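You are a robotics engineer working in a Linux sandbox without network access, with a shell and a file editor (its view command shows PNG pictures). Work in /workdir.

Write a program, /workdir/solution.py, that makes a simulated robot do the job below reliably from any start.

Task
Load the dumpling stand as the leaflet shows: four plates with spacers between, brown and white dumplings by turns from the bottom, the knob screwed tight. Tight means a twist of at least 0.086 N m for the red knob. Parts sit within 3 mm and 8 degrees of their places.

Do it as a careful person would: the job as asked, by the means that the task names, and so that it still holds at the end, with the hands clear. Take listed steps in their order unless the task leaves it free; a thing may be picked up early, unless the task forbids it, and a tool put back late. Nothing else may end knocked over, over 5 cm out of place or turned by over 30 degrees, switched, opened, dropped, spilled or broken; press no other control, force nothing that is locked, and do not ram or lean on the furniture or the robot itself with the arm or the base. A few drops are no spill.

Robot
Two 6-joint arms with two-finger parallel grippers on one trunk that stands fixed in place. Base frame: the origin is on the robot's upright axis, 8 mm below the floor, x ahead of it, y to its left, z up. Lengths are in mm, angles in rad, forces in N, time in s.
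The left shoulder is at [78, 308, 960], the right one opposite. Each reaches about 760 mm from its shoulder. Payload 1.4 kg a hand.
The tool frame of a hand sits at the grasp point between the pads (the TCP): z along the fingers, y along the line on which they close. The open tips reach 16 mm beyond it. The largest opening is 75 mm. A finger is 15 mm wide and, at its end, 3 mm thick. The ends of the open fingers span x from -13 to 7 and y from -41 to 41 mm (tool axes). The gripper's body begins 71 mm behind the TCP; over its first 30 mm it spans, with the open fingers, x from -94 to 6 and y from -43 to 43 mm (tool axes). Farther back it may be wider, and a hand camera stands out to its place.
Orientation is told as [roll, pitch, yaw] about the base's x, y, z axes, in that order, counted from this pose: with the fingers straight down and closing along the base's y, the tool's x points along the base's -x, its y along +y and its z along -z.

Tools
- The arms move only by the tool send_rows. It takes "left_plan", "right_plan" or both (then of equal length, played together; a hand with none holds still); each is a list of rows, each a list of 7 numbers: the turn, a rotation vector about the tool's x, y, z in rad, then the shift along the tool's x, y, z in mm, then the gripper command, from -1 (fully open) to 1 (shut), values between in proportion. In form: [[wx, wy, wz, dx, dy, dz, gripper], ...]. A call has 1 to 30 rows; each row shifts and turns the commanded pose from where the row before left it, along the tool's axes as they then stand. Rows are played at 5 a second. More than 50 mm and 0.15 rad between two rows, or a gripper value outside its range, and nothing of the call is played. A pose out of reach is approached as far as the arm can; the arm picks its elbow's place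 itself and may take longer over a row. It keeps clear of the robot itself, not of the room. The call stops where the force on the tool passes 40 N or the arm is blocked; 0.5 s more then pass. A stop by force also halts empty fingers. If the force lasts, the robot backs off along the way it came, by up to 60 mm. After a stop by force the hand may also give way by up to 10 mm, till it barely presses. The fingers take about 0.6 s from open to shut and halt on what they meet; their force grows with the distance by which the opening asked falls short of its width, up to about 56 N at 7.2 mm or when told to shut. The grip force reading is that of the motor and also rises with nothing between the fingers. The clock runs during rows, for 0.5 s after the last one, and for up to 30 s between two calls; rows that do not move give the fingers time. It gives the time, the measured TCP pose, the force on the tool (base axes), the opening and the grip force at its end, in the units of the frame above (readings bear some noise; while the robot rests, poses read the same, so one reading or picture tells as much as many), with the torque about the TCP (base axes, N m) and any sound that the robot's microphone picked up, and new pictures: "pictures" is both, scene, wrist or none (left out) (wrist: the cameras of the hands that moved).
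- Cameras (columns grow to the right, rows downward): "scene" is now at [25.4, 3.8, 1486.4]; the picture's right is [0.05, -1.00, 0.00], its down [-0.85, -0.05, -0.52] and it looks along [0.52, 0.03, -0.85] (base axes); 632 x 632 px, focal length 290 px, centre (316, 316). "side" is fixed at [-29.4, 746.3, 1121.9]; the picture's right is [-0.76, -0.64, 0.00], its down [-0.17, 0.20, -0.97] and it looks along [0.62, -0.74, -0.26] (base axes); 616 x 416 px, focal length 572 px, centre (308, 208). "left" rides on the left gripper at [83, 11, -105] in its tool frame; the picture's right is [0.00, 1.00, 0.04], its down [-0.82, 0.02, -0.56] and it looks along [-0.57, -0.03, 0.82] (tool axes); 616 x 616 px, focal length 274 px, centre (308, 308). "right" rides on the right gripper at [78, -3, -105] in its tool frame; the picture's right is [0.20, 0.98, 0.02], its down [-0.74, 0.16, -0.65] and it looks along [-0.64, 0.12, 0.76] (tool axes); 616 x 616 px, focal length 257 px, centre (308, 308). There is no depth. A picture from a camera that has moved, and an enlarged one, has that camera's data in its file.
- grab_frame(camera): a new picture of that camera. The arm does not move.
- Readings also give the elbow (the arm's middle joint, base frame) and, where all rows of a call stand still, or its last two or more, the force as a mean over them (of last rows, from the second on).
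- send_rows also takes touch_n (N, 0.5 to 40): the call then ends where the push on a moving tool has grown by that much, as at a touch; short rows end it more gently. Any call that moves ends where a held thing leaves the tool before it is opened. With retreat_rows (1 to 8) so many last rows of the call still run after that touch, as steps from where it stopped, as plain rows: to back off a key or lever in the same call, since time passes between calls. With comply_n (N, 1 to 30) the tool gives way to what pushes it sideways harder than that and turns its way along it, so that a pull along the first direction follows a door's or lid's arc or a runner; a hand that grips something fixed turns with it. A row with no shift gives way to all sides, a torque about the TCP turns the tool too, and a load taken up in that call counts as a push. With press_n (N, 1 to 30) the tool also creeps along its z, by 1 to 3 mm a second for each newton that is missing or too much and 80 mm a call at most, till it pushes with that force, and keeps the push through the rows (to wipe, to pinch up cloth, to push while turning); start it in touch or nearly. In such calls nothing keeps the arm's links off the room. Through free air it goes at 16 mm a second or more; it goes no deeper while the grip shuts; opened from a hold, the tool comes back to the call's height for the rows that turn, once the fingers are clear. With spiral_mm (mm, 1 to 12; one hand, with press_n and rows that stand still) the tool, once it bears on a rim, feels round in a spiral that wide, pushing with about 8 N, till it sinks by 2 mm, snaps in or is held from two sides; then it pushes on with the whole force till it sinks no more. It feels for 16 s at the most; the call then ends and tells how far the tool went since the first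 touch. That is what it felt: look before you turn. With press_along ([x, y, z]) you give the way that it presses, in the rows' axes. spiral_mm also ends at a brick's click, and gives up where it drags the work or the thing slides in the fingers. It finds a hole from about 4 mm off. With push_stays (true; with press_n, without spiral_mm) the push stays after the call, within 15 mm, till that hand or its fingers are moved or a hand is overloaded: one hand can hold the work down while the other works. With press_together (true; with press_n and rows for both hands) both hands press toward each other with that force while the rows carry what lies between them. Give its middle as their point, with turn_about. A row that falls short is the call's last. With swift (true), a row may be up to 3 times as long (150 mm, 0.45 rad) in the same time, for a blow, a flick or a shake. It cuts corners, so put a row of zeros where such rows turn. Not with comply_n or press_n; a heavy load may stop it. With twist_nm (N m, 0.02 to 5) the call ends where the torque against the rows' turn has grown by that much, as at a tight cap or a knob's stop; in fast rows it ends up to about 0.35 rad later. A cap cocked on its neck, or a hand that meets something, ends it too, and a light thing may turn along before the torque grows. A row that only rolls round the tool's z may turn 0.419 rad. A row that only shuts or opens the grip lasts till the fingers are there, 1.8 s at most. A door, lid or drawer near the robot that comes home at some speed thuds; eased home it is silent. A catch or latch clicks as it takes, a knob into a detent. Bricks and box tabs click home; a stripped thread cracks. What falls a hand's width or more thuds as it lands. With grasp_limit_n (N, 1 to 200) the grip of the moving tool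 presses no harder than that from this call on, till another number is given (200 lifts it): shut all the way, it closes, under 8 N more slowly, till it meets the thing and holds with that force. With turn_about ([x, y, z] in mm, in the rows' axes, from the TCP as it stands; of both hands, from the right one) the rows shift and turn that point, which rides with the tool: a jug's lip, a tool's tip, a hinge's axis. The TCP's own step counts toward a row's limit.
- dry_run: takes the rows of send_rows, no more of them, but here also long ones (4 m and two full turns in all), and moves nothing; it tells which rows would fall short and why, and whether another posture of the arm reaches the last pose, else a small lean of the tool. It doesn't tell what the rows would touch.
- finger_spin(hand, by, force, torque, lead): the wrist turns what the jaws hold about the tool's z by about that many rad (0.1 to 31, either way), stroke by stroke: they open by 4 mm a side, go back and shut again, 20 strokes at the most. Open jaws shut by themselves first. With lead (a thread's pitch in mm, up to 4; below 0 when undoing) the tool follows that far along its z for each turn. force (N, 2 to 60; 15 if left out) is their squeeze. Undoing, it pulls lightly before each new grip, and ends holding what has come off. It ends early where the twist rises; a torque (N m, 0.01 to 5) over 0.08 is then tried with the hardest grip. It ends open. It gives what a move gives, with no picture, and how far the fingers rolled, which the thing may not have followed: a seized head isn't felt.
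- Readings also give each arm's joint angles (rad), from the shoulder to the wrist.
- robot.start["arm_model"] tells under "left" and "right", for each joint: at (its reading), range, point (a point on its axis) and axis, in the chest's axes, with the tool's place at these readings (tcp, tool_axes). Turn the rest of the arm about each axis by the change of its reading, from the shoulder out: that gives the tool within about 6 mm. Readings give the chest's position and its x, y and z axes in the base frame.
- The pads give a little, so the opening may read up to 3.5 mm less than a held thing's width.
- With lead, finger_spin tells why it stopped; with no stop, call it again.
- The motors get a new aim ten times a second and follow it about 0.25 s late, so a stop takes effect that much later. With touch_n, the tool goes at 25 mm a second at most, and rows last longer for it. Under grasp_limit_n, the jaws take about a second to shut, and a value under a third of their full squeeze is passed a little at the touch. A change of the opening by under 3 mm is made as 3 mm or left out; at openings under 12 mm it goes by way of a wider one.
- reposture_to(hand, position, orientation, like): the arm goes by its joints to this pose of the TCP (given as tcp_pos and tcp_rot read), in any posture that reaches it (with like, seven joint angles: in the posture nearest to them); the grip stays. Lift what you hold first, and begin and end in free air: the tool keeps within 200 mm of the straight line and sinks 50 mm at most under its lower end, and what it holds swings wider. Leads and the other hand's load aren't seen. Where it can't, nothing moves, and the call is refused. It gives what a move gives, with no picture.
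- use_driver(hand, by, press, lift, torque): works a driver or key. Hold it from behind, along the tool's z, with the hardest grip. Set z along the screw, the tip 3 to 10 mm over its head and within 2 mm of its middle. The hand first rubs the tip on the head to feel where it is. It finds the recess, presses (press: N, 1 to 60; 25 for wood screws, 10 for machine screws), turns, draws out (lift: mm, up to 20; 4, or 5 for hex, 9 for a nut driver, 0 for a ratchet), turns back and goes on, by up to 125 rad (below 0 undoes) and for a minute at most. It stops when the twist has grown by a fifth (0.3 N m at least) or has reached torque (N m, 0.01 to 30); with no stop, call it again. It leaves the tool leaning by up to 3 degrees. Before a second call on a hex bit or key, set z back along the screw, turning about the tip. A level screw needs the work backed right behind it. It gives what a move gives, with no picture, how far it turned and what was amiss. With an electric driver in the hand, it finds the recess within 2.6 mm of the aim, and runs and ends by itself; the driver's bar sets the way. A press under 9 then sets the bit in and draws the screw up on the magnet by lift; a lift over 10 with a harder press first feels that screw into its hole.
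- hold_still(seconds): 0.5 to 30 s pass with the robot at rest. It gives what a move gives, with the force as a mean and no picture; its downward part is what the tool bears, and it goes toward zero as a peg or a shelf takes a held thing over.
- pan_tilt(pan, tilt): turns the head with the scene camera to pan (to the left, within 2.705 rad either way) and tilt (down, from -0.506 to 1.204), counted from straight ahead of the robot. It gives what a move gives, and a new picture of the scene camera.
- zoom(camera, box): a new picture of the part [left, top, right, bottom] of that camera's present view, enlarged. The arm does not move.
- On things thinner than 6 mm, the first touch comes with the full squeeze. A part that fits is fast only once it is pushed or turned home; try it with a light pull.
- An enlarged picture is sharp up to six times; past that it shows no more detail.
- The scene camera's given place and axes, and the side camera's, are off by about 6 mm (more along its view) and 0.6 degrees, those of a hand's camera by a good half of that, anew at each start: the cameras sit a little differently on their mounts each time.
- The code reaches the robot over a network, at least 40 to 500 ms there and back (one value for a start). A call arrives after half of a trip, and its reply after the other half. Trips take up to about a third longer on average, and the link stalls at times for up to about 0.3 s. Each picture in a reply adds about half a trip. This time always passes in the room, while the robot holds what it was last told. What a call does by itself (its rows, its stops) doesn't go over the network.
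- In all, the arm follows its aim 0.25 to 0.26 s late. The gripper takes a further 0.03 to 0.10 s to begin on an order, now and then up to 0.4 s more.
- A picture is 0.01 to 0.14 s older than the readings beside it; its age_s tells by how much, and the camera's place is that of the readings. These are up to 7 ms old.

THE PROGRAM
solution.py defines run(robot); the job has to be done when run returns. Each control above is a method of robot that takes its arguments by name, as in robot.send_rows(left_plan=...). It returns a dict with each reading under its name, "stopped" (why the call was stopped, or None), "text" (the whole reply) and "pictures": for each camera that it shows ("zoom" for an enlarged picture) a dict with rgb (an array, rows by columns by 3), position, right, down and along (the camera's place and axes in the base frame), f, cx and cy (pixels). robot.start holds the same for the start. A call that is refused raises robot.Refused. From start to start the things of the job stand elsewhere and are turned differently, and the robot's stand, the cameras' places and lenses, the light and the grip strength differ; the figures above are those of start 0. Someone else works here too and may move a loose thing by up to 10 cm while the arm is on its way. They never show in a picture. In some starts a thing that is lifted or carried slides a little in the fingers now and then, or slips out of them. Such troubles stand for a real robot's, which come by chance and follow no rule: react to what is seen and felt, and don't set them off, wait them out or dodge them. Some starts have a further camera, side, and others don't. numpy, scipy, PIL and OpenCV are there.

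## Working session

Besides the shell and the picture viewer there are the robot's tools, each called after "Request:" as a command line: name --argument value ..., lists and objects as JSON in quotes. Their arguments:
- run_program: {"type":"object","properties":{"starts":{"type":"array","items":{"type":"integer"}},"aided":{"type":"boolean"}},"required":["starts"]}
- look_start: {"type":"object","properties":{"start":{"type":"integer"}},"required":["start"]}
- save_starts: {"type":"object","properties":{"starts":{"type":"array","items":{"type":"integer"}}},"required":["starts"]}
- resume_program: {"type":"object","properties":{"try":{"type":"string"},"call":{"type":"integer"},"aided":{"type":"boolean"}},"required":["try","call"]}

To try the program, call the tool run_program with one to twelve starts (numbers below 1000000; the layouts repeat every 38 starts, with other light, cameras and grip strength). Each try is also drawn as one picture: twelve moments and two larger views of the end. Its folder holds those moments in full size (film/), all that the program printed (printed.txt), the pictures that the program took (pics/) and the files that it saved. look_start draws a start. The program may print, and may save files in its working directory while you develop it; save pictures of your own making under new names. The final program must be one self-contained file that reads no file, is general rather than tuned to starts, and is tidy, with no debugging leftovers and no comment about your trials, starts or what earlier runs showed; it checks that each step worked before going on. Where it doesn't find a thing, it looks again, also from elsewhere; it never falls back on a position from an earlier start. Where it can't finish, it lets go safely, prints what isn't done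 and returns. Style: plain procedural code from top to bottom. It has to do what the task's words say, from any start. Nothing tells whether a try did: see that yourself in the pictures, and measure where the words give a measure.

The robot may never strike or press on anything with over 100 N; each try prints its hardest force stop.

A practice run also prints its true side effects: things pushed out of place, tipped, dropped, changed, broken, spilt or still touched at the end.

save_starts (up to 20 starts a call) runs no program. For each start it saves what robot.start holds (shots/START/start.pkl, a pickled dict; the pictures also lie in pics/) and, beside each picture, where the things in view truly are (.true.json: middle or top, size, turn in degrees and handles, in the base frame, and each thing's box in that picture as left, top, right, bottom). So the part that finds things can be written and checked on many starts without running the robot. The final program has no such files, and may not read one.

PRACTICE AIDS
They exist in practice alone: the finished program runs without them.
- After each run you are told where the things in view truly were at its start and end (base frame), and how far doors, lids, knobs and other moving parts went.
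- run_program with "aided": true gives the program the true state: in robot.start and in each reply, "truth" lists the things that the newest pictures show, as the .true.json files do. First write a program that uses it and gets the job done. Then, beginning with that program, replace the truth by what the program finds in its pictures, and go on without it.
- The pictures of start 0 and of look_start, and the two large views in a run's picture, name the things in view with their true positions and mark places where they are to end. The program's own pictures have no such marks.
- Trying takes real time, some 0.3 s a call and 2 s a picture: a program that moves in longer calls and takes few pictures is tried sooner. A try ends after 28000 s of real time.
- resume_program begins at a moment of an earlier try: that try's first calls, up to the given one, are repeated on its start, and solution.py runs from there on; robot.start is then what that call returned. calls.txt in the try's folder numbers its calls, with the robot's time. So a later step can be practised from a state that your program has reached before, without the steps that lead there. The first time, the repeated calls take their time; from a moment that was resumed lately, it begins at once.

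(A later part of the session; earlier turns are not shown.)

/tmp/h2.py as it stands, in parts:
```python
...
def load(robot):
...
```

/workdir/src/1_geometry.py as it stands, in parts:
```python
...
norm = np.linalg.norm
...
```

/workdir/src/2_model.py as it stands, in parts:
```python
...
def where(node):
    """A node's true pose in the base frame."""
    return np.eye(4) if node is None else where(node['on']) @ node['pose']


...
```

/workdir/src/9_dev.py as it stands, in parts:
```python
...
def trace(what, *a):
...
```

Request:
run_program --starts '[0,1,4,5,7,9,11,13,15,16,17,18]' --aided true

```text
start 0: the program ran to its end; ended at 1196 s after 954 calls; force stops 0; side effects: stand dumpling broken; picture: runs/041_start0/film.png
truly, at the start (base frame, mm): stand foot middle [646.0, -34.0, 850.0], turned 178.0 degrees; steamer plate middle [676.0, 138.0, 767.0], turned -137.0 degrees; brown dumpling middle [570.0, -389.0, 777.0], turned -153.0 degrees; brown dumpling middle [514.0, -378.0, 777.0], turned 159.0 degrees; brown dumpling middle [438.0, -342.0, 777.0], turned 162.0 degrees; black spacer middle [520.0, 57.0, 766.0], turned 19.0 degrees; steamer plate middle [721.0, 285.0, 767.0], turned 97.0 degrees; white dumpling middle [597.0, -245.0, 777.0], turned -151.0 degrees; white dumpling middle [527.0, -228.0, 777.0], turned -138.0 degrees; white dumpling middle [478.0, -204.0, 777.0], turned -9.0 degrees; black spacer middle [495.0, 7.0, 766.0], turned -2.0 degrees; steamer plate middle [520.0, 166.0, 767.0], turned 74.0 degrees; brown dumpling middle [586.0, -299.0, 777.0], turned -153.0 degrees; brown dumpling middle [522.0, -306.0, 777.0], turned -134.0 degrees; brown dumpling middle [463.0, -268.0, 777.0], turned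 32.0 degrees; black spacer middle [501.0, -55.0, 766.0], turned 27.0 degrees
truly, at the end (base frame, mm): stand foot middle [646.0, -34.0, 850.0], turned 178.0 degrees; steamer plate middle [676.0, 138.0, 767.0], turned -137.0 degrees; brown dumpling middle [570.0, -388.0, 777.0], turned -153.0 degrees; brown dumpling middle [514.0, -378.0, 777.0], turned 159.0 degrees; brown dumpling middle [438.0, -341.0, 777.0], turned 162.0 degrees; black spacer middle [520.0, 57.0, 766.0], turned 19.0 degrees; steamer plate middle [721.0, 285.0, 767.0], turned 97.0 degrees; white dumpling middle [597.0, -245.0, 777.0], turned -151.0 degrees; white dumpling middle [528.0, -227.0, 777.0], turned -135.0 degrees; white dumpling middle [477.0, -203.0, 777.0], turned -8.0 degrees; black spacer middle [495.0, 7.0, 766.0], turned -2.0 degrees; steamer plate middle [520.0, 166.0, 767.0], turned 74.0 degrees; brown dumpling middle [586.0, -298.0, 777.0], turned -153.0 degrees; brown dumpling middle [523.0, -305.0, 777.0], turned -137.0 degrees; brown dumpling middle [463.0, -268.0, 777.0], turned 32.0 degrees; black spacer middle [501.0, -55.0, 766.0], turned 27.0 degrees
L200_0 n 26 -1/1.2x6!1 0/0.7x11 1/0.6x8 2/0.3x1 | rest 0.2 1.1
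L25_0 n 26 -1/1.0x10 0/0.5x4 1/0.4x8 2/0.3x3 3/0.2x1 | rest 0.3 0.7
L12_0 n 26 -2/1.0x9 -1/0.8x7 0/0.4x9 1/0.2x1 | rest -0.2 0.1
L200_1 n 26 -2/1.6x2 -1/1.0x11 0/0.6x7 1/0.3x6 | rest 0.4 1.1
L25_1 n 26 -2/1.6x2 -1/1.1x9 0/0.7x10 1/0.3x3 2/0.5x2 | rest 0.9 0.9
L12_1 n 20 -6/1.2x1!1 -4/0.8x2 -2/1.0x6 -1/0.6x7 0/0.5x4 | rest -0.7 -2.5

start 1: the program ran to its end; ended at 996 s after 850 calls; force stops 0; side effects: none; picture: runs/041_start1/film.png
truly, at the start (base frame, mm): stand foot middle [526.0, 123.0, 845.0], turned -94.0 degrees; steamer plate middle [543.0, 274.0, 760.0], turned 68.0 degrees; brown dumpling middle [559.0, -248.0, 770.0], turned 108.0 degrees; brown dumpling middle [514.0, -272.0, 770.0], turned 69.0 degrees; brown dumpling middle [439.0, -274.0, 770.0], turned -62.0 degrees; black spacer middle [411.0, 139.0, 759.0], turned -2.0 degrees; steamer plate middle [549.0, 441.0, 760.0], turned -148.0 degrees; white dumpling middle [568.0, -130.0, 770.0], turned 152.0 degrees; white dumpling middle [496.0, -123.0, 770.0], turned -76.0 degrees; white dumpling middle [442.0, -148.0, 770.0], turned -79.0 degrees; black spacer middle [405.0, 89.0, 759.0], turned 153.0 degrees; steamer plate middle [392.0, 272.0, 760.0], turned -178.0 degrees; brown dumpling middle [561.0, -188.0, 770.0], turned -134.0 degrees; brown dumpling middle [495.0, -196.0, 770.0], turned 145.0 degrees; brown dumpling middle [450.0, -211.0, 770.0], turned -108.0 degrees; black spacer middle [403.0, 28.0, 759.0], turned 63.0 degrees
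truly, at the end (base frame, mm): stand foot middle [526.0, 123.0, 845.0], turned -94.0 degrees; steamer plate middle [543.0, 274.0, 760.0], turned 68.0 degrees; brown dumpling middle [572.0, -276.0, 770.0], turned 107.0 degrees; brown dumpling middle [514.0, -272.0, 770.0], turned 66.0 degrees; brown dumpling middle [439.0, -274.0, 770.0], turned -62.0 degrees; black spacer middle [411.0, 139.0, 759.0], turned -2.0 degrees; steamer plate middle [549.0, 441.0, 760.0], turned -148.0 degrees; white dumpling middle [568.0, -130.0, 770.0], turned 152.0 degrees; white dumpling middle [496.0, -123.0, 770.0], turned -76.0 degrees; white dumpling middle [442.0, -148.0, 770.0], turned -79.0 degrees; black spacer middle [405.0, 89.0, 759.0], turned 153.0 degrees; steamer plate middle [392.0, 272.0, 760.0], turned -178.0 degrees; brown dumpling middle [562.0, -188.0, 770.0], turned -134.0 degrees; brown dumpling middle [496.0, -197.0, 770.0], turned 146.0 degrees; brown dumpling middle [451.0, -212.0, 770.0], turned -110.0 degrees; black spacer middle [403.0, 28.0, 759.0], turned 63.0 degrees
L200_0 n 26 -2/1.1x1!1 -1/0.9x12!1 0/0.7x8 1/0.5x5 | rest 0.2 0.4
L25_0 n 26 -3/1.6x12 -2/1.2x8 -1/0.6x3 0/0.5x3 | rest -1.0 -0.7
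L12_0 n 26 -3/1.3x6!1 -2/0.9x10 -1/0.5x4 0/0.6x6 | rest -0.9 -0.8
the dumpling is not where it was
L25_1 n 26 -3/2.2x1!1 -1/0.9x10 0/0.7x11 1/0.4x4 | rest 0.2 0.5
L12_1 n 26 -4/2.0x1 -3/1.3x8 -2/1.2x12 -1/0.9x5 | rest -1.1 -1.2

start 4: the program ran to its end; ended at 1061 s after 924 calls; force stops 0; side effects: stand dumpling broken; stand dumpling broken; picture: runs/041_start4/film.png
truly, at the start (base frame, mm): stand foot middle [517.0, -38.0, 841.0], turned -88.0 degrees; steamer plate middle [588.0, 99.0, 760.0], turned -69.0 degrees; brown dumpling middle [487.0, -393.0, 770.0], turned -87.0 degrees; brown dumpling middle [423.0, -403.0, 770.0], turned -164.0 degrees; brown dumpling middle [369.0, -387.0, 770.0], turned -63.0 degrees; black spacer middle [412.0, 27.0, 759.0], turned 0.0 degrees; steamer plate middle [627.0, 254.0, 760.0], turned 6.0 degrees; white dumpling middle [498.0, -256.0, 770.0], turned 72.0 degrees; white dumpling middle [443.0, -242.0, 770.0], turned -16.0 degrees; white dumpling middle [364.0, -246.0, 770.0], turned -124.0 degrees; black spacer middle [408.0, -45.0, 759.0], turned -162.0 degrees; steamer plate middle [426.0, 148.0, 760.0], turned -53.0 degrees; brown dumpling middle [498.0, -339.0, 770.0], turned 143.0 degrees; brown dumpling middle [446.0, -326.0, 770.0], turned -45.0 degrees; brown dumpling middle [381.0, -322.0, 770.0], turned 32.0 degrees; black spacer middle [392.0, -99.0, 759.0], turned -22.0 degrees
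truly, at the end (base frame, mm): stand foot middle [517.0, -38.0, 841.0], turned -88.0 degrees; steamer plate middle [588.0, 99.0, 760.0], turned -69.0 degrees; brown dumpling middle [487.0, -393.0, 770.0], turned -87.0 degrees; brown dumpling middle [423.0, -403.0, 770.0], turned -162.0 degrees; brown dumpling middle [369.0, -387.0, 770.0], turned -63.0 degrees; black spacer middle [412.0, 27.0, 759.0], turned 0.0 degrees; steamer plate middle [627.0, 254.0, 760.0], turned 6.0 degrees; white dumpling middle [498.0, -256.0, 770.0], turned 72.0 degrees; white dumpling middle [444.0, -242.0, 770.0], turned -16.0 degrees; white dumpling middle [364.0, -246.0, 770.0], turned -124.0 degrees; black spacer middle [408.0, -45.0, 759.0], turned -162.0 degrees; steamer plate middle [426.0, 148.0, 760.0], turned -53.0 degrees; brown dumpling middle [498.0, -339.0, 770.0], turned 143.0 degrees; brown dumpling middle [446.0, -326.0, 770.0], turned -45.0 degrees; brown dumpling middle [381.0, -322.0, 770.0], turned 32.0 degrees; black spacer middle [392.0, -99.0, 759.0], turned -22.0 degrees
L200_0 n 26 -3/2.1x2 -2/1.6x2 -1/0.9x13 0/0.5x5 1/0.4x4 | rest 0.0 0.6
L25_0 n 26 -4/2.5x1 -2/1.5x3 -1/1.0x14 0/0.4x5 1/0.3x3 | rest 0.1 0.0
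L12_0 n 14 -6/2.6x1 -4/1.6x1 -2/1.0x2 -1/1.2x3 0/0.7x4 1/0.6x3 | rest 0.4 -1.5
L200_1 n 26 -1/0.9x9 0/0.7x11 1/0.3x5 2/0.2x1 | rest 1.2 0.9
L25_1 n 26 -4/3.1x2 -3/2.2x1 -2/1.1x3 -1/0.7x11 0/0.6x7 1/0.4x2 | rest -0.1 -0.2
L12_1 n 26 -5/1.4x2 -4/0.9x13 -3/0.5x6 -2/0.4x5 | rest -3.0 -2.5

start 5: the program ran to its end; ended at 1074 s after 835 calls; force stops 0; side effects: none; picture: runs/041_start5/film.png
truly, at the start (base frame, mm): stand foot middle [534.0, 130.0, 845.0], turned -160.0 degrees; steamer plate middle [563.0, 328.0, 765.0], turned -11.0 degrees; brown dumpling middle [598.0, -237.0, 775.0], turned 37.0 degrees; brown dumpling middle [548.0, -256.0, 775.0], turned 43.0 degrees; brown dumpling middle [478.0, -242.0, 775.0], turned 83.0 degrees; black spacer middle [416.0, 182.0, 764.0], turned 36.0 degrees; steamer plate middle [533.0, 469.0, 765.0], turned 174.0 degrees; white dumpling middle [603.0, -97.0, 775.0], turned 151.0 degrees; white dumpling middle [531.0, -94.0, 775.0], turned -60.0 degrees; white dumpling middle [474.0, -104.0, 775.0], turned 131.0 degrees; black spacer middle [442.0, 130.0, 764.0], turned -129.0 degrees; steamer plate middle [400.0, 308.0, 765.0], turned -128.0 degrees; brown dumpling middle [616.0, -177.0, 775.0], turned 174.0 degrees; brown dumpling middle [546.0, -176.0, 775.0], turned -178.0 degrees; brown dumpling middle [464.0, -179.0, 775.0], turned -31.0 degrees; black spacer middle [447.0, 62.0, 764.0], turned -180.0 degrees
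truly, at the end (base frame, mm): stand foot middle [534.0, 130.0, 845.0], turned -160.0 degrees; steamer plate middle [563.0, 328.0, 765.0], turned -11.0 degrees; brown dumpling middle [598.0, -236.0, 775.0], turned 37.0 degrees; brown dumpling middle [548.0, -256.0, 775.0], turned 43.0 degrees; brown dumpling middle [477.0, -242.0, 775.0], turned 83.0 degrees; black spacer middle [416.0, 182.0, 764.0], turned 36.0 degrees; steamer plate middle [533.0, 469.0, 765.0], turned 174.0 degrees; white dumpling middle [603.0, -97.0, 775.0], turned 151.0 degrees; white dumpling middle [531.0, -94.0, 775.0], turned -60.0 degrees; white dumpling middle [474.0, -135.0, 775.0], turned 130.0 degrees; black spacer middle [442.0, 130.0, 764.0], turned -129.0 degrees; steamer plate middle [400.0, 308.0, 765.0], turned -128.0 degrees; brown dumpling middle [616.0, -177.0, 775.0], turned 174.0 degrees; brown dumpling middle [546.0, -176.0, 775.0], turned -178.0 degrees; brown dumpling middle [464.0, -179.0, 775.0], turned -31.0 degrees; black spacer middle [447.0, 62.0, 764.0], turned -180.0 degrees
the dumpling is not where it was
L25_0 n 26 -2/1.6x1!1 -1/1.3x12 0/0.6x10 1/0.3x3 | rest 0.5 0.8
L12_0 n 26 -2/1.8x2!2 -1/1.1x10!3 0/0.6x9 1/0.4x5 | rest 1.2 0.7
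L200_1 n 26 -3/1.3x10 -2/1.0x11 -1/0.9x3 0/0.5x2 | rest -0.5 -0.9
L25_1 n 26 -3/1.2x7!2 -2/1.1x8 -1/1.0x8 0/0.8x3 | rest -1.0 -1.2
L12_1 n 26 -2/1.9x2!2 -1/1.2x5 0/0.7x8 1/0.5x11 | rest 1.4 1.2

start 7: the program ran to its end; ended at 964 s after 822 calls; force stops 0; side effects: stand dumpling broken; stand dumpling broken; picture: runs/041_start7/film.png
truly, at the start (base frame, mm): stand foot middle [591.0, -19.0, 840.0], turned -97.0 degrees; steamer plate middle [603.0, 211.0, 758.0], turned -111.0 degrees; brown dumpling middle [422.0, -307.0, 768.0], turned 144.0 degrees; brown dumpling middle [424.0, -234.0, 768.0], turned 46.0 degrees; brown dumpling middle [411.0, -179.0, 768.0], turned -20.0 degrees; black spacer middle [434.0, 86.0, 757.0], turned 39.0 degrees; steamer plate middle [586.0, 371.0, 758.0], turned -60.0 degrees; white dumpling middle [526.0, -300.0, 768.0], turned 83.0 degrees; white dumpling middle [546.0, -241.0, 768.0], turned 94.0 degrees; white dumpling middle [534.0, -194.0, 768.0], turned 5.0 degrees; black spacer middle [448.0, 24.0, 757.0], turned 83.0 degrees; steamer plate middle [432.0, 200.0, 758.0], turned 127.0 degrees; brown dumpling middle [474.0, -310.0, 768.0], turned -141.0 degrees; brown dumpling middle [479.0, -228.0, 768.0], turned -147.0 degrees; brown dumpling middle [492.0, -170.0, 768.0], turned 59.0 degrees; black spacer middle [440.0, -40.0, 757.0], turned 143.0 degrees
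truly, at the end (base frame, mm): stand foot middle [591.0, -19.0, 840.0], turned -97.0 degrees; steamer plate middle [603.0, 211.0, 758.0], turned -111.0 degrees; brown dumpling middle [422.0, -307.0, 768.0], turned 144.0 degrees; brown dumpling middle [424.0, -234.0, 768.0], turned 46.0 degrees; brown dumpling middle [411.0, -179.0, 768.0], turned -20.0 degrees; black spacer middle [434.0, 86.0, 757.0], turned 39.0 degrees; steamer plate middle [586.0, 371.0, 758.0], turned -60.0 degrees; white dumpling middle [526.0, -300.0, 768.0], turned 83.0 degrees; white dumpling middle [519.0, -253.0, 768.0], turned 93.0 degrees; white dumpling middle [534.0, -194.0, 768.0], turned 5.0 degrees; black spacer middle [448.0, 24.0, 757.0], turned 83.0 degrees; steamer plate middle [432.0, 200.0, 758.0], turned 127.0 degrees; brown dumpling middle [474.0, -310.0, 768.0], turned -141.0 degrees; brown dumpling middle [483.0, -226.0, 768.0], turned -160.0 degrees; brown dumpling middle [492.0, -170.0, 768.0], turned 59.0 degrees; black spacer middle [440.0, -40.0, 757.0], turned 143.0 degrees
L200_0 n 26 -1/1.1x6 0/0.8x9 1/0.4x6 2/0.4x5 | rest 1.5 1.5
L25_0 n 16 -5/1.3x1 -4/0.5x2 -2/1.8x1 -1/1.1x3 0/0.7x4 1/0.5x4 2/0.6x1 | rest 0.5 -3.3
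L12_0 n 26 -2/1.2x14 -1/0.9x7 0/0.9x5 | rest -0.4 0.7
L200_1 n 26 -3/2.9x1 -2/2.0x1 -1/0.8x12 0/0.6x7 1/0.3x5 | rest 0.4 0.1
L25_1 n 26 -1/1.1x7 0/0.7x10 1/0.5x9 | rest 1.0 0.9
L12_1 n 6 -6/1.1x1 -5/0.5x1 -3/0.3x1 -1/1.4x1 1/0.7x2 | rest 2.1 -3.1

start 9: the program ran to its end; ended at 1392 s after 982 calls; force stops 0; side effects: none; picture: runs/041_start9/film.png
truly, at the start (base frame, mm): stand foot middle [538.0, -32.0, 841.0], turned -112.0 degrees; steamer plate middle [598.0, 114.0, 758.0], turned 76.0 degrees; brown dumpling middle [415.0, -216.0, 768.0], turned 82.0 degrees; brown dumpling middle [492.0, -206.0, 768.0], turned -39.0 degrees; brown dumpling middle [554.0, -221.0, 768.0], turned -141.0 degrees; black spacer middle [438.0, 16.0, 757.0], turned -146.0 degrees; steamer plate middle [598.0, 263.0, 758.0], turned -156.0 degrees; white dumpling middle [398.0, -326.0, 768.0], turned -59.0 degrees; white dumpling middle [466.0, -347.0, 768.0], turned -143.0 degrees; white dumpling middle [516.0, -356.0, 768.0], turned -175.0 degrees; black spacer middle [430.0, -52.0, 757.0], turned -152.0 degrees; steamer plate middle [435.0, 128.0, 758.0], turned 119.0 degrees; brown dumpling middle [399.0, -278.0, 768.0], turned 125.0 degrees; brown dumpling middle [476.0, -275.0, 768.0], turned -137.0 degrees; brown dumpling middle [546.0, -283.0, 768.0], turned -9.0 degrees; black spacer middle [427.0, -97.0, 757.0], turned -59.0 degrees
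truly, at the end (base frame, mm): stand foot middle [538.0, -32.0, 841.0], turned -112.0 degrees; steamer plate middle [598.0, 114.0, 758.0], turned 76.0 degrees; brown dumpling middle [416.0, -216.0, 768.0], turned 82.0 degrees; brown dumpling middle [492.0, -206.0, 768.0], turned -39.0 degrees; brown dumpling middle [554.0, -221.0, 768.0], turned -141.0 degrees; black spacer middle [438.0, 16.0, 757.0], turned -146.0 degrees; steamer plate middle [598.0, 263.0, 758.0], turned -156.0 degrees; white dumpling middle [398.0, -326.0, 768.0], turned -59.0 degrees; white dumpling middle [466.0, -347.0, 768.0], turned -143.0 degrees; white dumpling middle [516.0, -356.0, 768.0], turned -175.0 degrees; black spacer middle [430.0, -52.0, 757.0], turned -152.0 degrees; steamer plate middle [435.0, 128.0, 758.0], turned 119.0 degrees; brown dumpling middle [399.0, -278.0, 768.0], turned 125.0 degrees; brown dumpling middle [476.0, -274.0, 768.0], turned -137.0 degrees; brown dumpling middle [547.0, -284.0, 768.0], turned -10.0 degrees; black spacer middle [427.0, -97.0, 757.0], turned -59.0 degrees
L200_0 n 26 -2/1.7x1!1 -1/1.1x13!3 0/0.7x7 1/0.5x5 | rest 1.0 0.5
L25_0 n 26 -1/1.2x7!1 0/0.6x10 1/0.4x9 | rest 0.5 0.6
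L12_0 n 26 -2/1.1x6!1 -1/0.8x12 0/0.4x6 1/0.3x2 | rest -0.5 -0.2
L200_1 n 26 -3/2.1x1!1 -2/1.2x5!3 -1/0.8x9 0/0.5x7 1/0.5x4 | rest 0.5 0.5
L25_1 n 26 -2/1.2x9!3 -1/0.8x10 0/0.6x6 1/0.4x1 | rest -0.2 -0.4
L12_1 n 26 -2/1.4x1!1 -1/1.0x7!1 0/0.6x11 1/0.4x7 | rest 0.3 1.0

start 11: the program ran to its end; ended at 1257 s after 978 calls; force stops 0; side effects: none; picture: runs/041_start11/film.png
truly, at the start (base frame, mm): stand foot middle [539.0, -97.0, 836.0], turned -98.0 degrees; steamer plate middle [543.0, 88.0, 754.0], turned 48.0 degrees; brown dumpling middle [479.0, -413.0, 765.0], turned -31.0 degrees; brown dumpling middle [418.0, -396.0, 765.0], turned -117.0 degrees; brown dumpling middle [356.0, -407.0, 765.0], turned 65.0 degrees; black spacer middle [380.0, -20.0, 753.0], turned 141.0 degrees; steamer plate middle [548.0, 253.0, 754.0], turned -119.0 degrees; white dumpling middle [513.0, -299.0, 765.0], turned 121.0 degrees; white dumpling middle [443.0, -295.0, 765.0], turned 36.0 degrees; white dumpling middle [363.0, -272.0, 765.0], turned 89.0 degrees; black spacer middle [370.0, -67.0, 753.0], turned 131.0 degrees; steamer plate middle [395.0, 99.0, 754.0], turned 104.0 degrees; brown dumpling middle [494.0, -369.0, 765.0], turned -155.0 degrees; brown dumpling middle [439.0, -349.0, 765.0], turned -138.0 degrees; brown dumpling middle [384.0, -335.0, 765.0], turned 64.0 degrees; black spacer middle [372.0, -120.0, 753.0], turned -107.0 degrees
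truly, at the end (base frame, mm): stand foot middle [539.0, -97.0, 836.0], turned -98.0 degrees; steamer plate middle [543.0, 88.0, 754.0], turned 48.0 degrees; brown dumpling middle [480.0, -413.0, 765.0], turned -31.0 degrees; brown dumpling middle [418.0, -396.0, 765.0], turned -118.0 degrees; brown dumpling middle [356.0, -407.0, 765.0], turned 65.0 degrees; black spacer middle [380.0, -20.0, 753.0], turned 141.0 degrees; steamer plate middle [548.0, 253.0, 754.0], turned -119.0 degrees; white dumpling middle [513.0, -299.0, 765.0], turned 121.0 degrees; white dumpling middle [443.0, -296.0, 765.0], turned 36.0 degrees; white dumpling middle [364.0, -272.0, 765.0], turned 89.0 degrees; black spacer middle [370.0, -67.0, 753.0], turned 131.0 degrees; steamer plate middle [395.0, 99.0, 754.0], turned 104.0 degrees; brown dumpling middle [494.0, -369.0, 765.0], turned -155.0 degrees; brown dumpling middle [439.0, -349.0, 765.0], turned -139.0 degrees; brown dumpling middle [383.0, -336.0, 765.0], turned 64.0 degrees; black spacer middle [372.0, -120.0, 753.0], turned -107.0 degrees
L200_0 n 26 -2/1.3x6!2 -1/0.9x9 0/0.6x6 1/0.4x4 2/0.1x1 | rest 0.1 0.0
L25_0 n 26 -2/1.2x3 -1/0.9x8 0/0.7x12 1/0.5x3 | rest 1.3 0.8
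L12_0 n 26 -1/1.3x5 0/0.9x9 1/0.5x10 2/0.3x2 | rest 1.7 1.4
L200_1 n 26 -1/1.0x6 0/0.7x12 1/0.5x6 2/0.4x2 | rest 1.4 0.8
L25_1 n 26 -3/1.9x1 -2/1.6x2!1 -1/0.8x7 0/0.5x7 1/0.4x9 | rest 0.9 1.5
L12_1 n 26 -4/2.6x1 -2/1.1x5 -1/0.8x6 0/0.6x9 1/0.7x5 | rest 0.4 0.3

start 13: the program ran to its end; ended at 1178 s after 1002 calls; force stops 0; side effects: stand dumpling broken; picture: runs/041_start13/film.png
truly, at the start (base frame, mm): stand foot middle [565.0, -111.0, 843.0], turned -9.0 degrees; steamer plate middle [630.0, 83.0, 760.0], turned 122.0 degrees; brown dumpling middle [554.0, -428.0, 771.0], turned -126.0 degrees; brown dumpling middle [491.0, -422.0, 771.0], turned -16.0 degrees; brown dumpling middle [431.0, -437.0, 771.0], turned -147.0 degrees; black spacer middle [475.0, -42.0, 759.0], turned -178.0 degrees; steamer plate middle [663.0, 227.0, 760.0], turned 122.0 degrees; white dumpling middle [563.0, -304.0, 771.0], turned -29.0 degrees; white dumpling middle [497.0, -304.0, 771.0], turned -124.0 degrees; white dumpling middle [419.0, -303.0, 771.0], turned 17.0 degrees; black spacer middle [467.0, -74.0, 759.0], turned 134.0 degrees; steamer plate middle [471.0, 86.0, 760.0], turned -12.0 degrees; brown dumpling middle [554.0, -364.0, 771.0], turned 136.0 degrees; brown dumpling middle [495.0, -361.0, 771.0], turned 26.0 degrees; brown dumpling middle [431.0, -349.0, 771.0], turned 160.0 degrees; black spacer middle [454.0, -134.0, 759.0], turned -58.0 degrees
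truly, at the end (base frame, mm): stand foot middle [565.0, -111.0, 843.0], turned -9.0 degrees; steamer plate middle [630.0, 83.0, 760.0], turned 122.0 degrees; brown dumpling middle [554.0, -427.0, 771.0], turned -128.0 degrees; brown dumpling middle [491.0, -421.0, 771.0], turned -13.0 degrees; brown dumpling middle [431.0, -437.0, 771.0], turned -147.0 degrees; black spacer middle [475.0, -42.0, 759.0], turned -178.0 degrees; steamer plate middle [663.0, 227.0, 760.0], turned 122.0 degrees; white dumpling middle [563.0, -304.0, 771.0], turned -29.0 degrees; white dumpling middle [497.0, -304.0, 771.0], turned -124.0 degrees; white dumpling middle [419.0, -303.0, 771.0], turned 17.0 degrees; black spacer middle [467.0, -74.0, 759.0], turned 134.0 degrees; steamer plate middle [471.0, 86.0, 760.0], turned -12.0 degrees; brown dumpling middle [554.0, -364.0, 771.0], turned 136.0 degrees; brown dumpling middle [494.0, -360.0, 771.0], turned 28.0 degrees; brown dumpling middle [431.0, -349.0, 771.0], turned 160.0 degrees; black spacer middle [454.0, -134.0, 759.0], turned -58.0 degrees
L200_0 n 26 -3/1.7x2!1 -2/1.1x18 -1/0.7x3 0/0.2x3 | rest -0.9 -0.3
L25_0 n 26 -2/1.8x3!2 -1/1.1x12 0/0.6x6 1/0.5x5 | rest 0.3 0.5
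L12_0 n 26 -3/1.6x3!1 -2/1.0x7 -1/0.6x9 0/0.6x7 | rest -0.1 -0.4
L200_1 n 26 -2/1.4x15!2 -1/0.7x6 0/0.6x5 | rest -0.2 -0.1
L25_1 n 26 -4/1.7x4!1 -3/1.0x12!1 -2/0.5x5 -1/0.7x5 | rest -1.5 -1.6
L12_1 n 26 -3/1.6x1 -2/1.2x16 -1/0.8x6 0/0.4x3 | rest 0.0 -0.7

start 15: the program ran to its end; ended at 1250 s after 997 calls; force stops 0; side effects: none; picture: runs/041_start15/film.png
truly, at the start (base frame, mm): stand foot middle [594.0, -73.0, 846.0], turned 86.0 degrees; steamer plate middle [620.0, 110.0, 765.0], turned -101.0 degrees; brown dumpling middle [638.0, -412.0, 776.0], turned -132.0 degrees; brown dumpling middle [572.0, -405.0, 776.0], turned -171.0 degrees; brown dumpling middle [514.0, -425.0, 776.0], turned -148.0 degrees; black spacer middle [473.0, -22.0, 764.0], turned 22.0 degrees; steamer plate middle [594.0, 281.0, 765.0], turned -157.0 degrees; white dumpling middle [634.0, -277.0, 776.0], turned -130.0 degrees; white dumpling middle [574.0, -282.0, 776.0], turned -109.0 degrees; white dumpling middle [507.0, -286.0, 776.0], turned 101.0 degrees; black spacer middle [493.0, -79.0, 764.0], turned -67.0 degrees; steamer plate middle [466.0, 114.0, 765.0], turned -71.0 degrees; brown dumpling middle [620.0, -346.0, 776.0], turned -22.0 degrees; brown dumpling middle [573.0, -340.0, 776.0], turned -86.0 degrees; brown dumpling middle [505.0, -339.0, 776.0], turned -112.0 degrees; black spacer middle [493.0, -130.0, 764.0], turned 1.0 degrees
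truly, at the end (base frame, mm): stand foot middle [594.0, -73.0, 846.0], turned 86.0 degrees; steamer plate middle [620.0, 110.0, 765.0], turned -101.0 degrees; brown dumpling middle [638.0, -412.0, 776.0], turned -132.0 degrees; brown dumpling middle [572.0, -405.0, 776.0], turned -171.0 degrees; brown dumpling middle [515.0, -425.0, 776.0], turned -149.0 degrees; black spacer middle [473.0, -22.0, 764.0], turned 22.0 degrees; steamer plate middle [594.0, 281.0, 765.0], turned -157.0 degrees; white dumpling middle [634.0, -276.0, 776.0], turned -130.0 degrees; white dumpling middle [574.0, -282.0, 776.0], turned -109.0 degrees; white dumpling middle [507.0, -286.0, 776.0], turned 101.0 degrees; black spacer middle [493.0, -79.0, 764.0], turned -67.0 degrees; steamer plate middle [466.0, 114.0, 765.0], turned -71.0 degrees; brown dumpling middle [621.0, -346.0, 776.0], turned -25.0 degrees; brown dumpling middle [573.0, -339.0, 776.0], turned -84.0 degrees; brown dumpling middle [506.0, -339.0, 776.0], turned -112.0 degrees; black spacer middle [493.0, -130.0, 764.0], turned 1.0 degrees
L200_0 n 26 -2/2.0x1!1 -1/1.1x16!1 0/0.5x4 1/0.3x5 | rest 0.5 0.6
L25_0 n 26 -2/1.8x1!1 -1/1.2x12 0/0.4x5 1/0.5x8 | rest 1.6 0.3
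L12_0 n 26 -3/1.1x1 -2/0.6x2 -1/0.9x9!3 0/0.5x10 1/0.3x4 | rest 0.3 -0.5
L200_1 n 26 -2/1.6x1!1 -1/1.3x5 0/0.9x18 1/0.4x2 | rest 0.6 0.9
L25_1 n 26 -3/1.6x3 -2/1.2x13 -1/1.1x6 0/0.7x4 | rest -0.6 0.3
L12_1 n 26 -3/2.3x1 -2/1.3x4 -1/1.1x9 0/0.5x7 1/0.4x5 | rest 0.3 0.1

start 16: the program ran to its end; ended at 990 s after 859 calls; force stops 0; side effects: none; picture: runs/041_start16/film.png
truly, at the start (base frame, mm): stand foot middle [454.0, 82.0, 847.0], turned -93.0 degrees; steamer plate middle [492.0, 269.0, 763.0], turned -126.0 degrees; brown dumpling middle [502.0, -232.0, 773.0], turned -100.0 degrees; brown dumpling middle [439.0, -239.0, 773.0], turned -38.0 degrees; brown dumpling middle [387.0, -261.0, 773.0], turned 142.0 degrees; black spacer middle [339.0, 166.0, 762.0], turned 102.0 degrees; steamer plate middle [483.0, 425.0, 763.0], turned 151.0 degrees; white dumpling middle [496.0, -108.0, 773.0], turned -107.0 degrees; white dumpling middle [443.0, -108.0, 773.0], turned -49.0 degrees; white dumpling middle [382.0, -125.0, 773.0], turned -95.0 degrees; black spacer middle [357.0, 108.0, 762.0], turned 54.0 degrees; steamer plate middle [328.0, 271.0, 763.0], turned -161.0 degrees; brown dumpling middle [526.0, -168.0, 773.0], turned -115.0 degrees; brown dumpling middle [456.0, -184.0, 773.0], turned -65.0 degrees; brown dumpling middle [369.0, -183.0, 773.0], turned -26.0 degrees; black spacer middle [366.0, 49.0, 762.0], turned 54.0 degrees
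truly, at the end (base frame, mm): stand foot middle [454.0, 82.0, 847.0], turned -93.0 degrees; steamer plate middle [492.0, 269.0, 763.0], turned -126.0 degrees; brown dumpling middle [502.0, -232.0, 773.0], turned -100.0 degrees; brown dumpling middle [439.0, -240.0, 773.0], turned -37.0 degrees; brown dumpling middle [387.0, -260.0, 773.0], turned 141.0 degrees; black spacer middle [339.0, 166.0, 762.0], turned 102.0 degrees; steamer plate middle [483.0, 425.0, 763.0], turned 151.0 degrees; white dumpling middle [496.0, -108.0, 773.0], turned -107.0 degrees; white dumpling middle [443.0, -108.0, 773.0], turned -49.0 degrees; white dumpling middle [382.0, -126.0, 773.0], turned -95.0 degrees; black spacer middle [357.0, 108.0, 762.0], turned 54.0 degrees; steamer plate middle [328.0, 271.0, 763.0], turned -161.0 degrees; brown dumpling middle [526.0, -168.0, 773.0], turned -115.0 degrees; brown dumpling middle [456.0, -184.0, 773.0], turned -65.0 degrees; brown dumpling middle [409.0, -200.0, 773.0], turned -28.0 degrees; black spacer middle [366.0, 49.0, 762.0], turned 54.0 degrees
L200_0 n 2 -14/0.1x1 -8/0.1x1 | rest -10.6 -10.6
L25_0 n 26 -1/1.3x9 0/0.8x9 1/0.3x8 | rest 1.0 1.2
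L12_0 n 26 -2/2.3x1 -1/1.2x9 0/0.8x9 1/0.5x6 2/0.5x1 | rest 0.7 0.8
L200_1 n 26 -2/1.6x1 -1/1.1x14 0/0.6x7 1/0.4x4 | rest 0.7 0.5
L25_1 n 26 -2/1.5x4 -1/1.1x13 0/0.5x4 1/0.5x5 | rest 0.2 0.5
L12_1 n 26 -1/1.4x6 0/0.9x10 1/0.5x8 2/0.3x2 | rest 1.8 0.7

start 17: the program ran to its end; ended at 1207 s after 997 calls; force stops 0; side effects: stand dumpling broken; picture: runs/041_start17/film.png
truly, at the start (base frame, mm): stand foot middle [445.0, -35.0, 851.0], turned -97.0 degrees; steamer plate middle [531.0, 143.0, 767.0], turned -17.0 degrees; brown dumpling middle [420.0, -389.0, 777.0], turned 137.0 degrees; brown dumpling middle [353.0, -378.0, 777.0], turned 32.0 degrees; brown dumpling middle [272.0, -356.0, 777.0], turned 129.0 degrees; black spacer middle [360.0, 76.0, 766.0], turned -171.0 degrees; steamer plate middle [569.0, 316.0, 767.0], turned 18.0 degrees; white dumpling middle [447.0, -234.0, 777.0], turned 12.0 degrees; white dumpling middle [389.0, -231.0, 777.0], turned -149.0 degrees; white dumpling middle [310.0, -231.0, 777.0], turned 145.0 degrees; black spacer middle [342.0, 0.0, 766.0], turned -32.0 degrees; steamer plate middle [384.0, 174.0, 767.0], turned 160.0 degrees; brown dumpling middle [451.0, -318.0, 777.0], turned -95.0 degrees; brown dumpling middle [352.0, -296.0, 777.0], turned -74.0 degrees; brown dumpling middle [301.0, -293.0, 777.0], turned 147.0 degrees; black spacer middle [340.0, -60.0, 766.0], turned 19.0 degrees
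truly, at the end (base frame, mm): stand foot middle [445.0, -35.0, 851.0], turned -97.0 degrees; steamer plate middle [531.0, 143.0, 767.0], turned -17.0 degrees; brown dumpling middle [420.0, -388.0, 777.0], turned 136.0 degrees; brown dumpling middle [353.0, -378.0, 777.0], turned 32.0 degrees; brown dumpling middle [272.0, -356.0, 777.0], turned 129.0 degrees; black spacer middle [360.0, 76.0, 766.0], turned -171.0 degrees; steamer plate middle [569.0, 316.0, 767.0], turned 18.0 degrees; white dumpling middle [446.0, -234.0, 777.0], turned 8.0 degrees; white dumpling middle [389.0, -231.0, 777.0], turned -149.0 degrees; white dumpling middle [309.0, -230.0, 777.0], turned 146.0 degrees; black spacer middle [342.0, 0.0, 766.0], turned -32.0 degrees; steamer plate middle [384.0, 174.0, 767.0], turned 160.0 degrees; brown dumpling middle [451.0, -318.0, 777.0], turned -95.0 degrees; brown dumpling middle [352.0, -295.0, 777.0], turned -74.0 degrees; brown dumpling middle [301.0, -293.0, 777.0], turned 147.0 degrees; black spacer middle [340.0, -60.0, 766.0], turned 19.0 degrees
L200_0 n 26 -5/1.1x9 -4/0.7x13 -3/0.3x3 2/0.4x1 | rest -3.1 -3.0
L25_0 n 26 -2/1.3x7 -1/1.2x11 0/1.1x8 | rest 0.1 0.5
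L12_0 n 26 -1/0.9x5 0/0.7x9 1/0.4x8 2/0.3x4 | rest 0.9 1.0
L200_1 n 26 -2/1.1x1 -1/0.9x14!1 0/0.5x6 1/0.5x5 | rest 0.2 0.2
L25_1 n 26 -2/1.6x1 -1/1.2x8 0/0.7x9 1/0.5x4 2/0.5x4 | rest 1.6 0.9
L12_1 n 26 -2/1.2x15 -1/0.9x9 0/0.8x2 | rest -0.2 -0.5

start 18: the program ran to its end; ended at 1123 s after 995 calls; force stops 0; side effects: none; picture: runs/041_start18/film.png
truly, at the start (base frame, mm): stand foot middle [604.0, -78.0, 852.0], turned -176.0 degrees; steamer plate middle [627.0, 82.0, 767.0], turned 83.0 degrees; brown dumpling middle [447.0, -222.0, 778.0], turned 144.0 degrees; brown dumpling middle [495.0, -213.0, 778.0], turned -31.0 degrees; brown dumpling middle [566.0, -217.0, 778.0], turned -164.0 degrees; black spacer middle [456.0, -9.0, 766.0], turned 34.0 degrees; steamer plate middle [646.0, 251.0, 767.0], turned -147.0 degrees; white dumpling middle [457.0, -341.0, 778.0], turned 67.0 degrees; white dumpling middle [520.0, -331.0, 778.0], turned 11.0 degrees; white dumpling middle [569.0, -331.0, 778.0], turned -67.0 degrees; black spacer middle [469.0, -78.0, 766.0], turned -165.0 degrees; steamer plate middle [469.0, 109.0, 767.0], turned 124.0 degrees; brown dumpling middle [423.0, -279.0, 778.0], turned 100.0 degrees; brown dumpling middle [497.0, -276.0, 778.0], turned -137.0 degrees; brown dumpling middle [572.0, -279.0, 778.0], turned -158.0 degrees; black spacer middle [470.0, -117.0, 766.0], turned 158.0 degrees
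truly, at the end (base frame, mm): stand foot middle [604.0, -78.0, 852.0], turned -176.0 degrees; steamer plate middle [627.0, 82.0, 767.0], turned 83.0 degrees; brown dumpling middle [447.0, -220.0, 778.0], turned 144.0 degrees; brown dumpling middle [496.0, -213.0, 778.0], turned -30.0 degrees; brown dumpling middle [566.0, -215.0, 778.0], turned -166.0 degrees; black spacer middle [456.0, -9.0, 766.0], turned 34.0 degrees; steamer plate middle [646.0, 251.0, 767.0], turned -147.0 degrees; white dumpling middle [457.0, -341.0, 778.0], turned 67.0 degrees; white dumpling middle [520.0, -331.0, 778.0], turned 11.0 degrees; white dumpling middle [569.0, -331.0, 778.0], turned -67.0 degrees; black spacer middle [469.0, -78.0, 766.0], turned -165.0 degrees; steamer plate middle [469.0, 109.0, 767.0], turned 124.0 degrees; brown dumpling middle [423.0, -279.0, 778.0], turned 100.0 degrees; brown dumpling middle [497.0, -275.0, 778.0], turned -137.0 degrees; brown dumpling middle [572.0, -279.0, 778.0], turned -158.0 degrees; black spacer middle [470.0, -117.0, 766.0], turned 158.0 degrees
L200_0 n 26 -2/1.0x13!1 -1/0.6x8 0/0.5x5 | rest -0.8 -0.6
L25_0 n 26 -4/3.0x1 -2/1.3x6 -1/1.1x8 0/0.6x8 1/0.4x3 | rest 0.5 0.5
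L12_0 n 26 -3/2.2x2 -2/1.1x14 -1/0.6x6 0/0.4x4 | rest -0.5 -0.4
L200_1 n 26 -3/1.6x1 -2/1.1x15 -1/0.8x6 0/0.5x4 | rest -0.7 -0.1
L25_1 n 26 -4/2.5x1 -3/1.3x10 -2/0.8x11 -1/0.5x4 | rest -1.2 -0.2
L12_1 n 26 -1/0.9x14 0/0.6x6 1/0.3x6 | rest 0.9 0.1
```

```bash
cd /workdir; cat > /tmp/a.py <<'EOF'
import glob,re,collections,numpy as np
S=collections.defaultdict(list)
for d in glob.glob('runs/041_*'):
    for l in open(d+'/trace.txt'):
        if ' SEQ ' in l:
            t=l.split(' SEQ ')[1].split(); S[d[14:],t[0]].append([(*map(float,re.split('[:/]',x.rstrip('!'))),'!' in x) for x in t[1:]])
f=lambda s:' '.join('%.1f/%.1f%s'%(a[1],a[2],'!'*a[3]) for a in s)
if __name__=='__main__':
  for k in [('0','L12_1'),('4','L12_0'),('4','L12_1'),('7','L25_0'),('7','L12_1'),('13','L25_1'),('17','L200_0')]:
    v=S[k]; free=[min(a[1] for a in s if a[2]<.25) for s in v]
    i=next((i for i,x in enumerate(free) if x<-1.8),0)
    print(k,i,*[f(s) for s in v[max(0,i-2):i+1]],sep='\n    ')
  for lim in ('L200','L25','L12'):
    c=collections.Counter()
    for k,v in S.items():
        if k[1].startswith(lim+'_'):
            for s in v: c[round((s[-3][1]-s[-1][1])*2)/2]+=1
    print(lim,sorted(c.items()))
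EOF
python3 /tmp/a.py
```

```text
('0', 'L12_1')
    17
    4.1/0.0 1.0/0.0 1.0/0.1 -1.6/0.8 -1.6/0.3
    3.2/0.0 0.3/0.3 0.3/0.0
    5.3/0.0 2.2/0.2 2.2/0.0 -0.7/0.2 -0.7/0.0 -3.3/0.1! -3.3/0.1 -6.2/1.2! -6.2/1.2
('4', 'L12_0')
    12
    4.7/0.0 1.6/0.1 1.6/0.0 -1.1/1.5 -1.1/1.0
    3.9/0.0 0.8/0.1 0.8/0.1 -1.7/0.0 -1.6/0.0 -4.4/1.6 -4.4/1.5
    0.7/0.0 -2.4/0.2 -2.4/0.1 -5.9/2.2 -6.0/3.0
('4', 'L12_1')
    0
    4.4/0.0 1.3/0.1 1.3/0.2 -0.4/0.0 -0.4/0.1 -3.5/0.2 -3.5/0.5
('7', 'L25_0')
    14
    5.4/0.1 2.2/0.1 2.2/0.1 -0.6/1.2 -0.6/1.1
    4.7/0.1 1.5/0.1 1.5/0.1 -0.9/0.0 -0.9/0.1 -4.1/0.3 -4.1/1.1
    2.2/0.0 -0.9/0.1 -0.9/0.0 -3.7/0.2 -3.7/0.4
('7', 'L12_1')
    3
    7.5/0.1 4.4/0.0 4.4/0.1 1.5/0.1 1.5/0.1 -0.6/1.4 -0.6/1.4
    4.4/0.1 1.5/0.7 1.5/0.4
    6.4/0.1 3.6/0.1 3.6/0.1 0.5/0.2 0.5/0.2 -2.0/0.0 -2.0/0.0 -4.8/0.4 -4.8/0.5
('13', 'L25_1')
    4
    3.3/0.1 0.3/0.1 0.3/0.0 -2.5/0.6 -2.5/0.8
    3.5/0.1 0.5/0.0 0.5/0.0 -2.5/0.4 -2.5/0.8
    3.5/0.2 0.5/0.1 0.5/0.1 -2.5/0.7 -2.5/0.2
('17', 'L200_0')
    3
    6.6/0.1 3.6/0.1 3.6/0.0 0.6/0.1 0.6/0.2 -1.7/0.1 -1.7/0.0 -4.4/1.3 -4.4/1.0
    1.6/0.1 -1.4/0.1 -1.4/0.1 -4.2/0.4 -4.2/0.6
    0.6/0.1 -2.3/0.1 -2.3/0.1 -5.1/1.6 -5.1/0.9
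L200 [(2.5, 126), (3.0, 418), (3.5, 4)]
L25 [(2.5, 139), (3.0, 466), (3.5, 9)]
L12 [(2.0, 6), (2.5, 128), (3.0, 446), (3.5, 5), (4.0, 1)]
```

```bash
cd /workdir && cat > /tmp/b.py <<'EOF'
import sys; sys.path.insert(0,'/tmp')
from a import *
bad=[('0','L12_1'),('4','L12_0'),('4','L12_1'),('7','L25_0'),('7','L12_1'),('17','L200_0'),('16','L200_0')]
T=collections.defaultdict(list); R=collections.defaultdict(list); surf={}
for k,v in S.items():
    if k in bad: continue
    rd=np.array([a[1:3] for s in v for a in s])
    c=np.arange(-4,4,.1); hit=rd[:,1]>.25
    ll=[np.log(np.where(rd[:,0]<x,np.where(hit,.75,.25),np.where(hit,.015,.985))).sum() for x in c]
    p=np.exp(ll-np.max(ll)); x=(p*c).sum()/p.sum(); surf[k]=x
    for s in v: T[round((s[-3][1]-x)/.4)].append((s[-3][1]-s[-1][1],(s[-1][2]+s[-2][2])/2,s[-2][3] or s[-1][3],s[-1][1]-s[-1][0]))
    for g,F in rd: R[round((g-x)/.4)].append(F)
for m,v in sorted(T.items()):
    v=np.array(v); print('%.1f n %d step %.2f F %.2f ! %d  atask %d'%(m*.4,len(v),v[:,0].mean(),v[:,1].mean(),v[:,2].sum(),(v[:,0]<2.45).sum()))
for m,v in sorted(R.items()):
    if -9<m<5: v=np.array(v); print('%.1f n %d mean %.2f sd %.2f p>.25 %.3f p>.15 %.2f'%(m*.4,len(v),v.mean(),v.std(),(v>.25).mean(),(v>.15).mean()))
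for st in sorted({k[0] for k in surf},key=int): print(st,[round(x,1) for k,x in surf.items() if k[0]==st])
EOF
python3 /tmp/b.py
```

```text
-1.6 n 3 step 3.20 F 2.42 ! 0  atask 0
-1.2 n 11 step 2.93 F 2.09 ! 1  atask 1
-0.8 n 6 step 2.75 F 1.97 ! 4  atask 0
-0.4 n 16 step 2.85 F 1.57 ! 7  atask 1
0.0 n 111 step 2.77 F 1.38 ! 24  atask 3
0.4 n 302 step 2.77 F 1.21 ! 14  atask 3
0.8 n 280 step 2.82 F 0.99 ! 0  atask 0
1.2 n 233 step 2.87 F 0.81 ! 0  atask 0
1.6 n 195 step 2.86 F 0.67 ! 0  atask 1
2.0 n 168 step 2.92 F 0.56 ! 0  atask 0
2.4 n 130 step 2.88 F 0.52 ! 0  atask 0
2.8 n 152 step 2.96 F 0.44 ! 0  atask 0
3.2 n 29 step 3.05 F 0.38 ! 0  atask 0
4.0 n 2 step 3.05 F 0.17 ! 0  atask 0
-3.2 n 39 mean 1.57 sd 0.55 p>.25 0.974 p>.15 1.00
-2.8 n 183 mean 1.32 sd 0.40 p>.25 1.000 p>.15 1.00
-2.4 n 604 mean 1.20 sd 0.36 p>.25 0.992 p>.15 1.00
-2.0 n 669 mean 0.98 sd 0.37 p>.25 0.978 p>.15 0.99
-1.6 n 476 mean 0.76 sd 0.34 p>.25 0.933 p>.15 0.97
-1.2 n 410 mean 0.60 sd 0.35 p>.25 0.812 p>.15 0.90
-0.8 n 307 mean 0.54 sd 0.36 p>.25 0.769 p>.15 0.87
-0.4 n 272 mean 0.47 sd 0.34 p>.25 0.706 p>.15 0.82
0.0 n 537 mean 0.29 sd 0.30 p>.25 0.428 p>.15 0.54
0.4 n 621 mean 0.07 sd 0.09 p>.25 0.018 p>.15 0.09
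0.8 n 561 mean 0.06 sd 0.06 p>.25 0.002 p>.15 0.06
1.2 n 467 mean 0.06 sd 0.06 p>.25 0.002 p>.15 0.07
1.6 n 403 mean 0.07 sd 0.06 p>.25 0.000 p>.15 0.08
0 [np.float64(1.6), np.float64(1.5), np.float64(0.5), np.float64(1.2), np.float64(1.7)]
1 [np.float64(0.9), np.float64(-0.4), np.float64(-0.1), np.float64(1.2), np.float64(-0.5)]
4 [np.float64(1.1), np.float64(1.1), np.float64(1.5), np.float64(0.9)]
5 [np.float64(1.3), np.float64(1.4), np.float64(-0.2), np.float64(-0.1), np.float64(1.4)]
7 [np.float64(2.0), np.float64(0.3), np.float64(1.3), np.float64(1.7)]
9 [np.float64(1.4), np.float64(1.4), np.float64(0.8), np.float64(0.7), np.float64(0.6), np.float64(1.5)]
11 [np.float64(0.9), np.float64(1.5), np.float64(1.8), np.float64(1.8), np.float64(1.5), np.float64(0.9)]
13 [np.float64(-0.0), np.float64(1.1), np.float64(0.0), np.float64(0.3), np.float64(-0.9), np.float64(0.1)]
15 [np.float64(1.4), np.float64(1.2), np.float64(1.4), np.float64(0.9), np.float64(0.0), np.float64(0.9)]
16 [np.float64(1.5), np.float64(1.2), np.float64(1.0), np.float64(0.9), np.float64(1.8)]
17 [np.float64(0.5), np.float64(1.9), np.float64(1.2), np.float64(1.9), np.float64(0.1)]
18 [np.float64(0.1), np.float64(1.0), np.float64(-0.1), np.float64(0.1), np.float64(-0.5), np.float64(1.2)]
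```

```bash
cd /workdir && cat > /tmp/c.py <<'EOF'
import sys,io,contextlib,pickle; sys.path.insert(0,'/tmp')
with contextlib.redirect_stdout(io.StringIO()):
    from b import *
names=['L%d_%d'%(p,i) for i in range(2) for p in (200,25,12)]
rows=[]
for d in glob.glob('runs/041_*'):
    log=pickle.load(open(d+'/log.pkl','rb')); tr={}
    for n,k,r in log[:30]:
        for t in r.get('truth') or []:
            if 'dumpling' in t['name']: tr[tuple(t['centre'])]=t
    plans=[l for l in open(d+'/trace.txt') if ' PLAN ' in l]
    for nme,l in zip(names,plans):
        m=re.search(r'PLAN \S+ (\S+) \[(.*?)\] (\w+) \[(.*?)\]',l); p=np.array(m[2].split(),float); h,t=np.array(m[4].split(),float)
        c=min(tr,key=lambda c:np.linalg.norm(np.array(c)[:2]-p[:2])); 
        if (d[14:],nme) in surf and np.linalg.norm(np.array(c)[:2]-p[:2])<28: rows.append((int(d[14:]),surf[d[14:],nme],tr[c]['yaw']-h,t,m[3]=='right',m[1][:2]=='wh',*tr[c]['size']))
R=np.array(rows); print(len(R)); print(tr[c])
for n in range(2,17):
    A=np.c_[np.ones(len(R)),np.cos(n*np.radians(R[:,2])),np.sin(n*np.radians(R[:,2]))]; x=np.linalg.lstsq(A,R[:,1],rcond=None)[0]; print(n,x.round(2),(R[:,1]-A@x).std().round(2),end=' | ')
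print()
for t in sorted(set(R[:,3])): print(t,R[R[:,3]==t,1].round(1))
print('right',R[R[:,4]==1,1].mean(),'left',R[R[:,4]==0,1].round(1),'white',R[R[:,5]==1,1].mean(),R[R[:,5]==0,1].mean())
EOF
python3 /tmp/c.py; grep -n "dumpling" src/1_geometry.py; grep -n "^FINGER" -A2 src/1_geometry.py
```

```text
45
{'name': 'brown dumpling', 'centre': [491.0, -422.0, 771.0], 'size': [35.0, 33.0, 36.0], 'yaw': -16.0, 'tilt': 0, 'foot_top_z': [752.0, 789.0]}
2 [ 0.9   0.02 -0.17] 0.63 | 3 [0.87 0.21 0.14] 0.62 | 4 [ 0.89  0.13 -0.03] 0.64 | 5 [ 0.87 -0.1   0.03] 0.64 | 6 [ 0.89  0.2  -0.1 ] 0.63 | 7 [ 0.88 -0.07 -0.24] 0.62 | 8 [ 0.89 -0.23  0.22] 0.61 | 9 [ 0.88 -0.05 -0.08] 0.64 | 10 [ 0.82 -0.76  0.04] 0.32 | 11 [ 0.87  0.01 -0.08] 0.64 | 12 [ 0.87 -0.08 -0.3 ] 0.61 | 13 [ 0.9  -0.03  0.27] 0.61 | 14 [ 0.87 -0.01 -0.2 ] 0.63 | 15 [ 0.87 -0.09  0.02] 0.64 | 16 [ 0.89  0.19 -0.  ] 0.63 | 
40.0 [ 0.8  0.7  1.8  1.5  1.  -0.1  0.9 -0.1  1.5  0.5  1.9  0.1  0.   1.6
  1.2  1.5  1.2 -0. ]
45.0 [ 1.4  1.5  0.9  1.5  1.4  1.4  0.1 -0.4  1.2 -0.5  1.1  2.   1.4  0.9
  1.5  0.5  1.   1.1  0. ]
50.0 [0.6 1.3 0.1 0.3 1.4 0.9 0.9 0.1]
right 0.8730356720561232 left [] white 0.8208288165597818 0.8795615289931661
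1:"""Loads the dumpling stand: plate, three dumplings and spacer, tier by tier, then screws the knob on.
152:HEIGHT = {'stand': ROD_TOP, 'plate': 24, 'spacer': 22, 'knob': 42.2, 'dumpling': 36.6}
153:RADIUS = {'stand': 56.5, 'plate': 69, 'spacer': 9, 'knob': 15.5, 'dumpling': 18}
154:MIDDLE = {'stand': 6, 'plate': 11, 'spacer': 11, 'knob': 23, 'dumpling': 14}
155:ROUGHNESS = {'stand': .15, 'plate': .2, 'spacer': .15, 'knob': .45, 'dumpling': .55}
170:    'dumpling': [((0, 0, 0), BUN)],
203:    'dumpling': [solid(rings([(13, 0), (18, 7), (17.5, 17), (1, 36.6)]))],
210:    'dumpling': rings(BUN[1:-1]),
214:FINGER = [(7, 16, 3), (-5, 16, 3), (7, -50, 27), (7, -65, 27), (-91, -50, 25), (-93, -65, 27)]
215-HAND = [box((-93, 6), (-45, 45), (-65, -90)), box((-75, -13), (-31, 31), (-90, -200)),
216-        box((-20, 80), (-12, 12), (-110, -130))]
```

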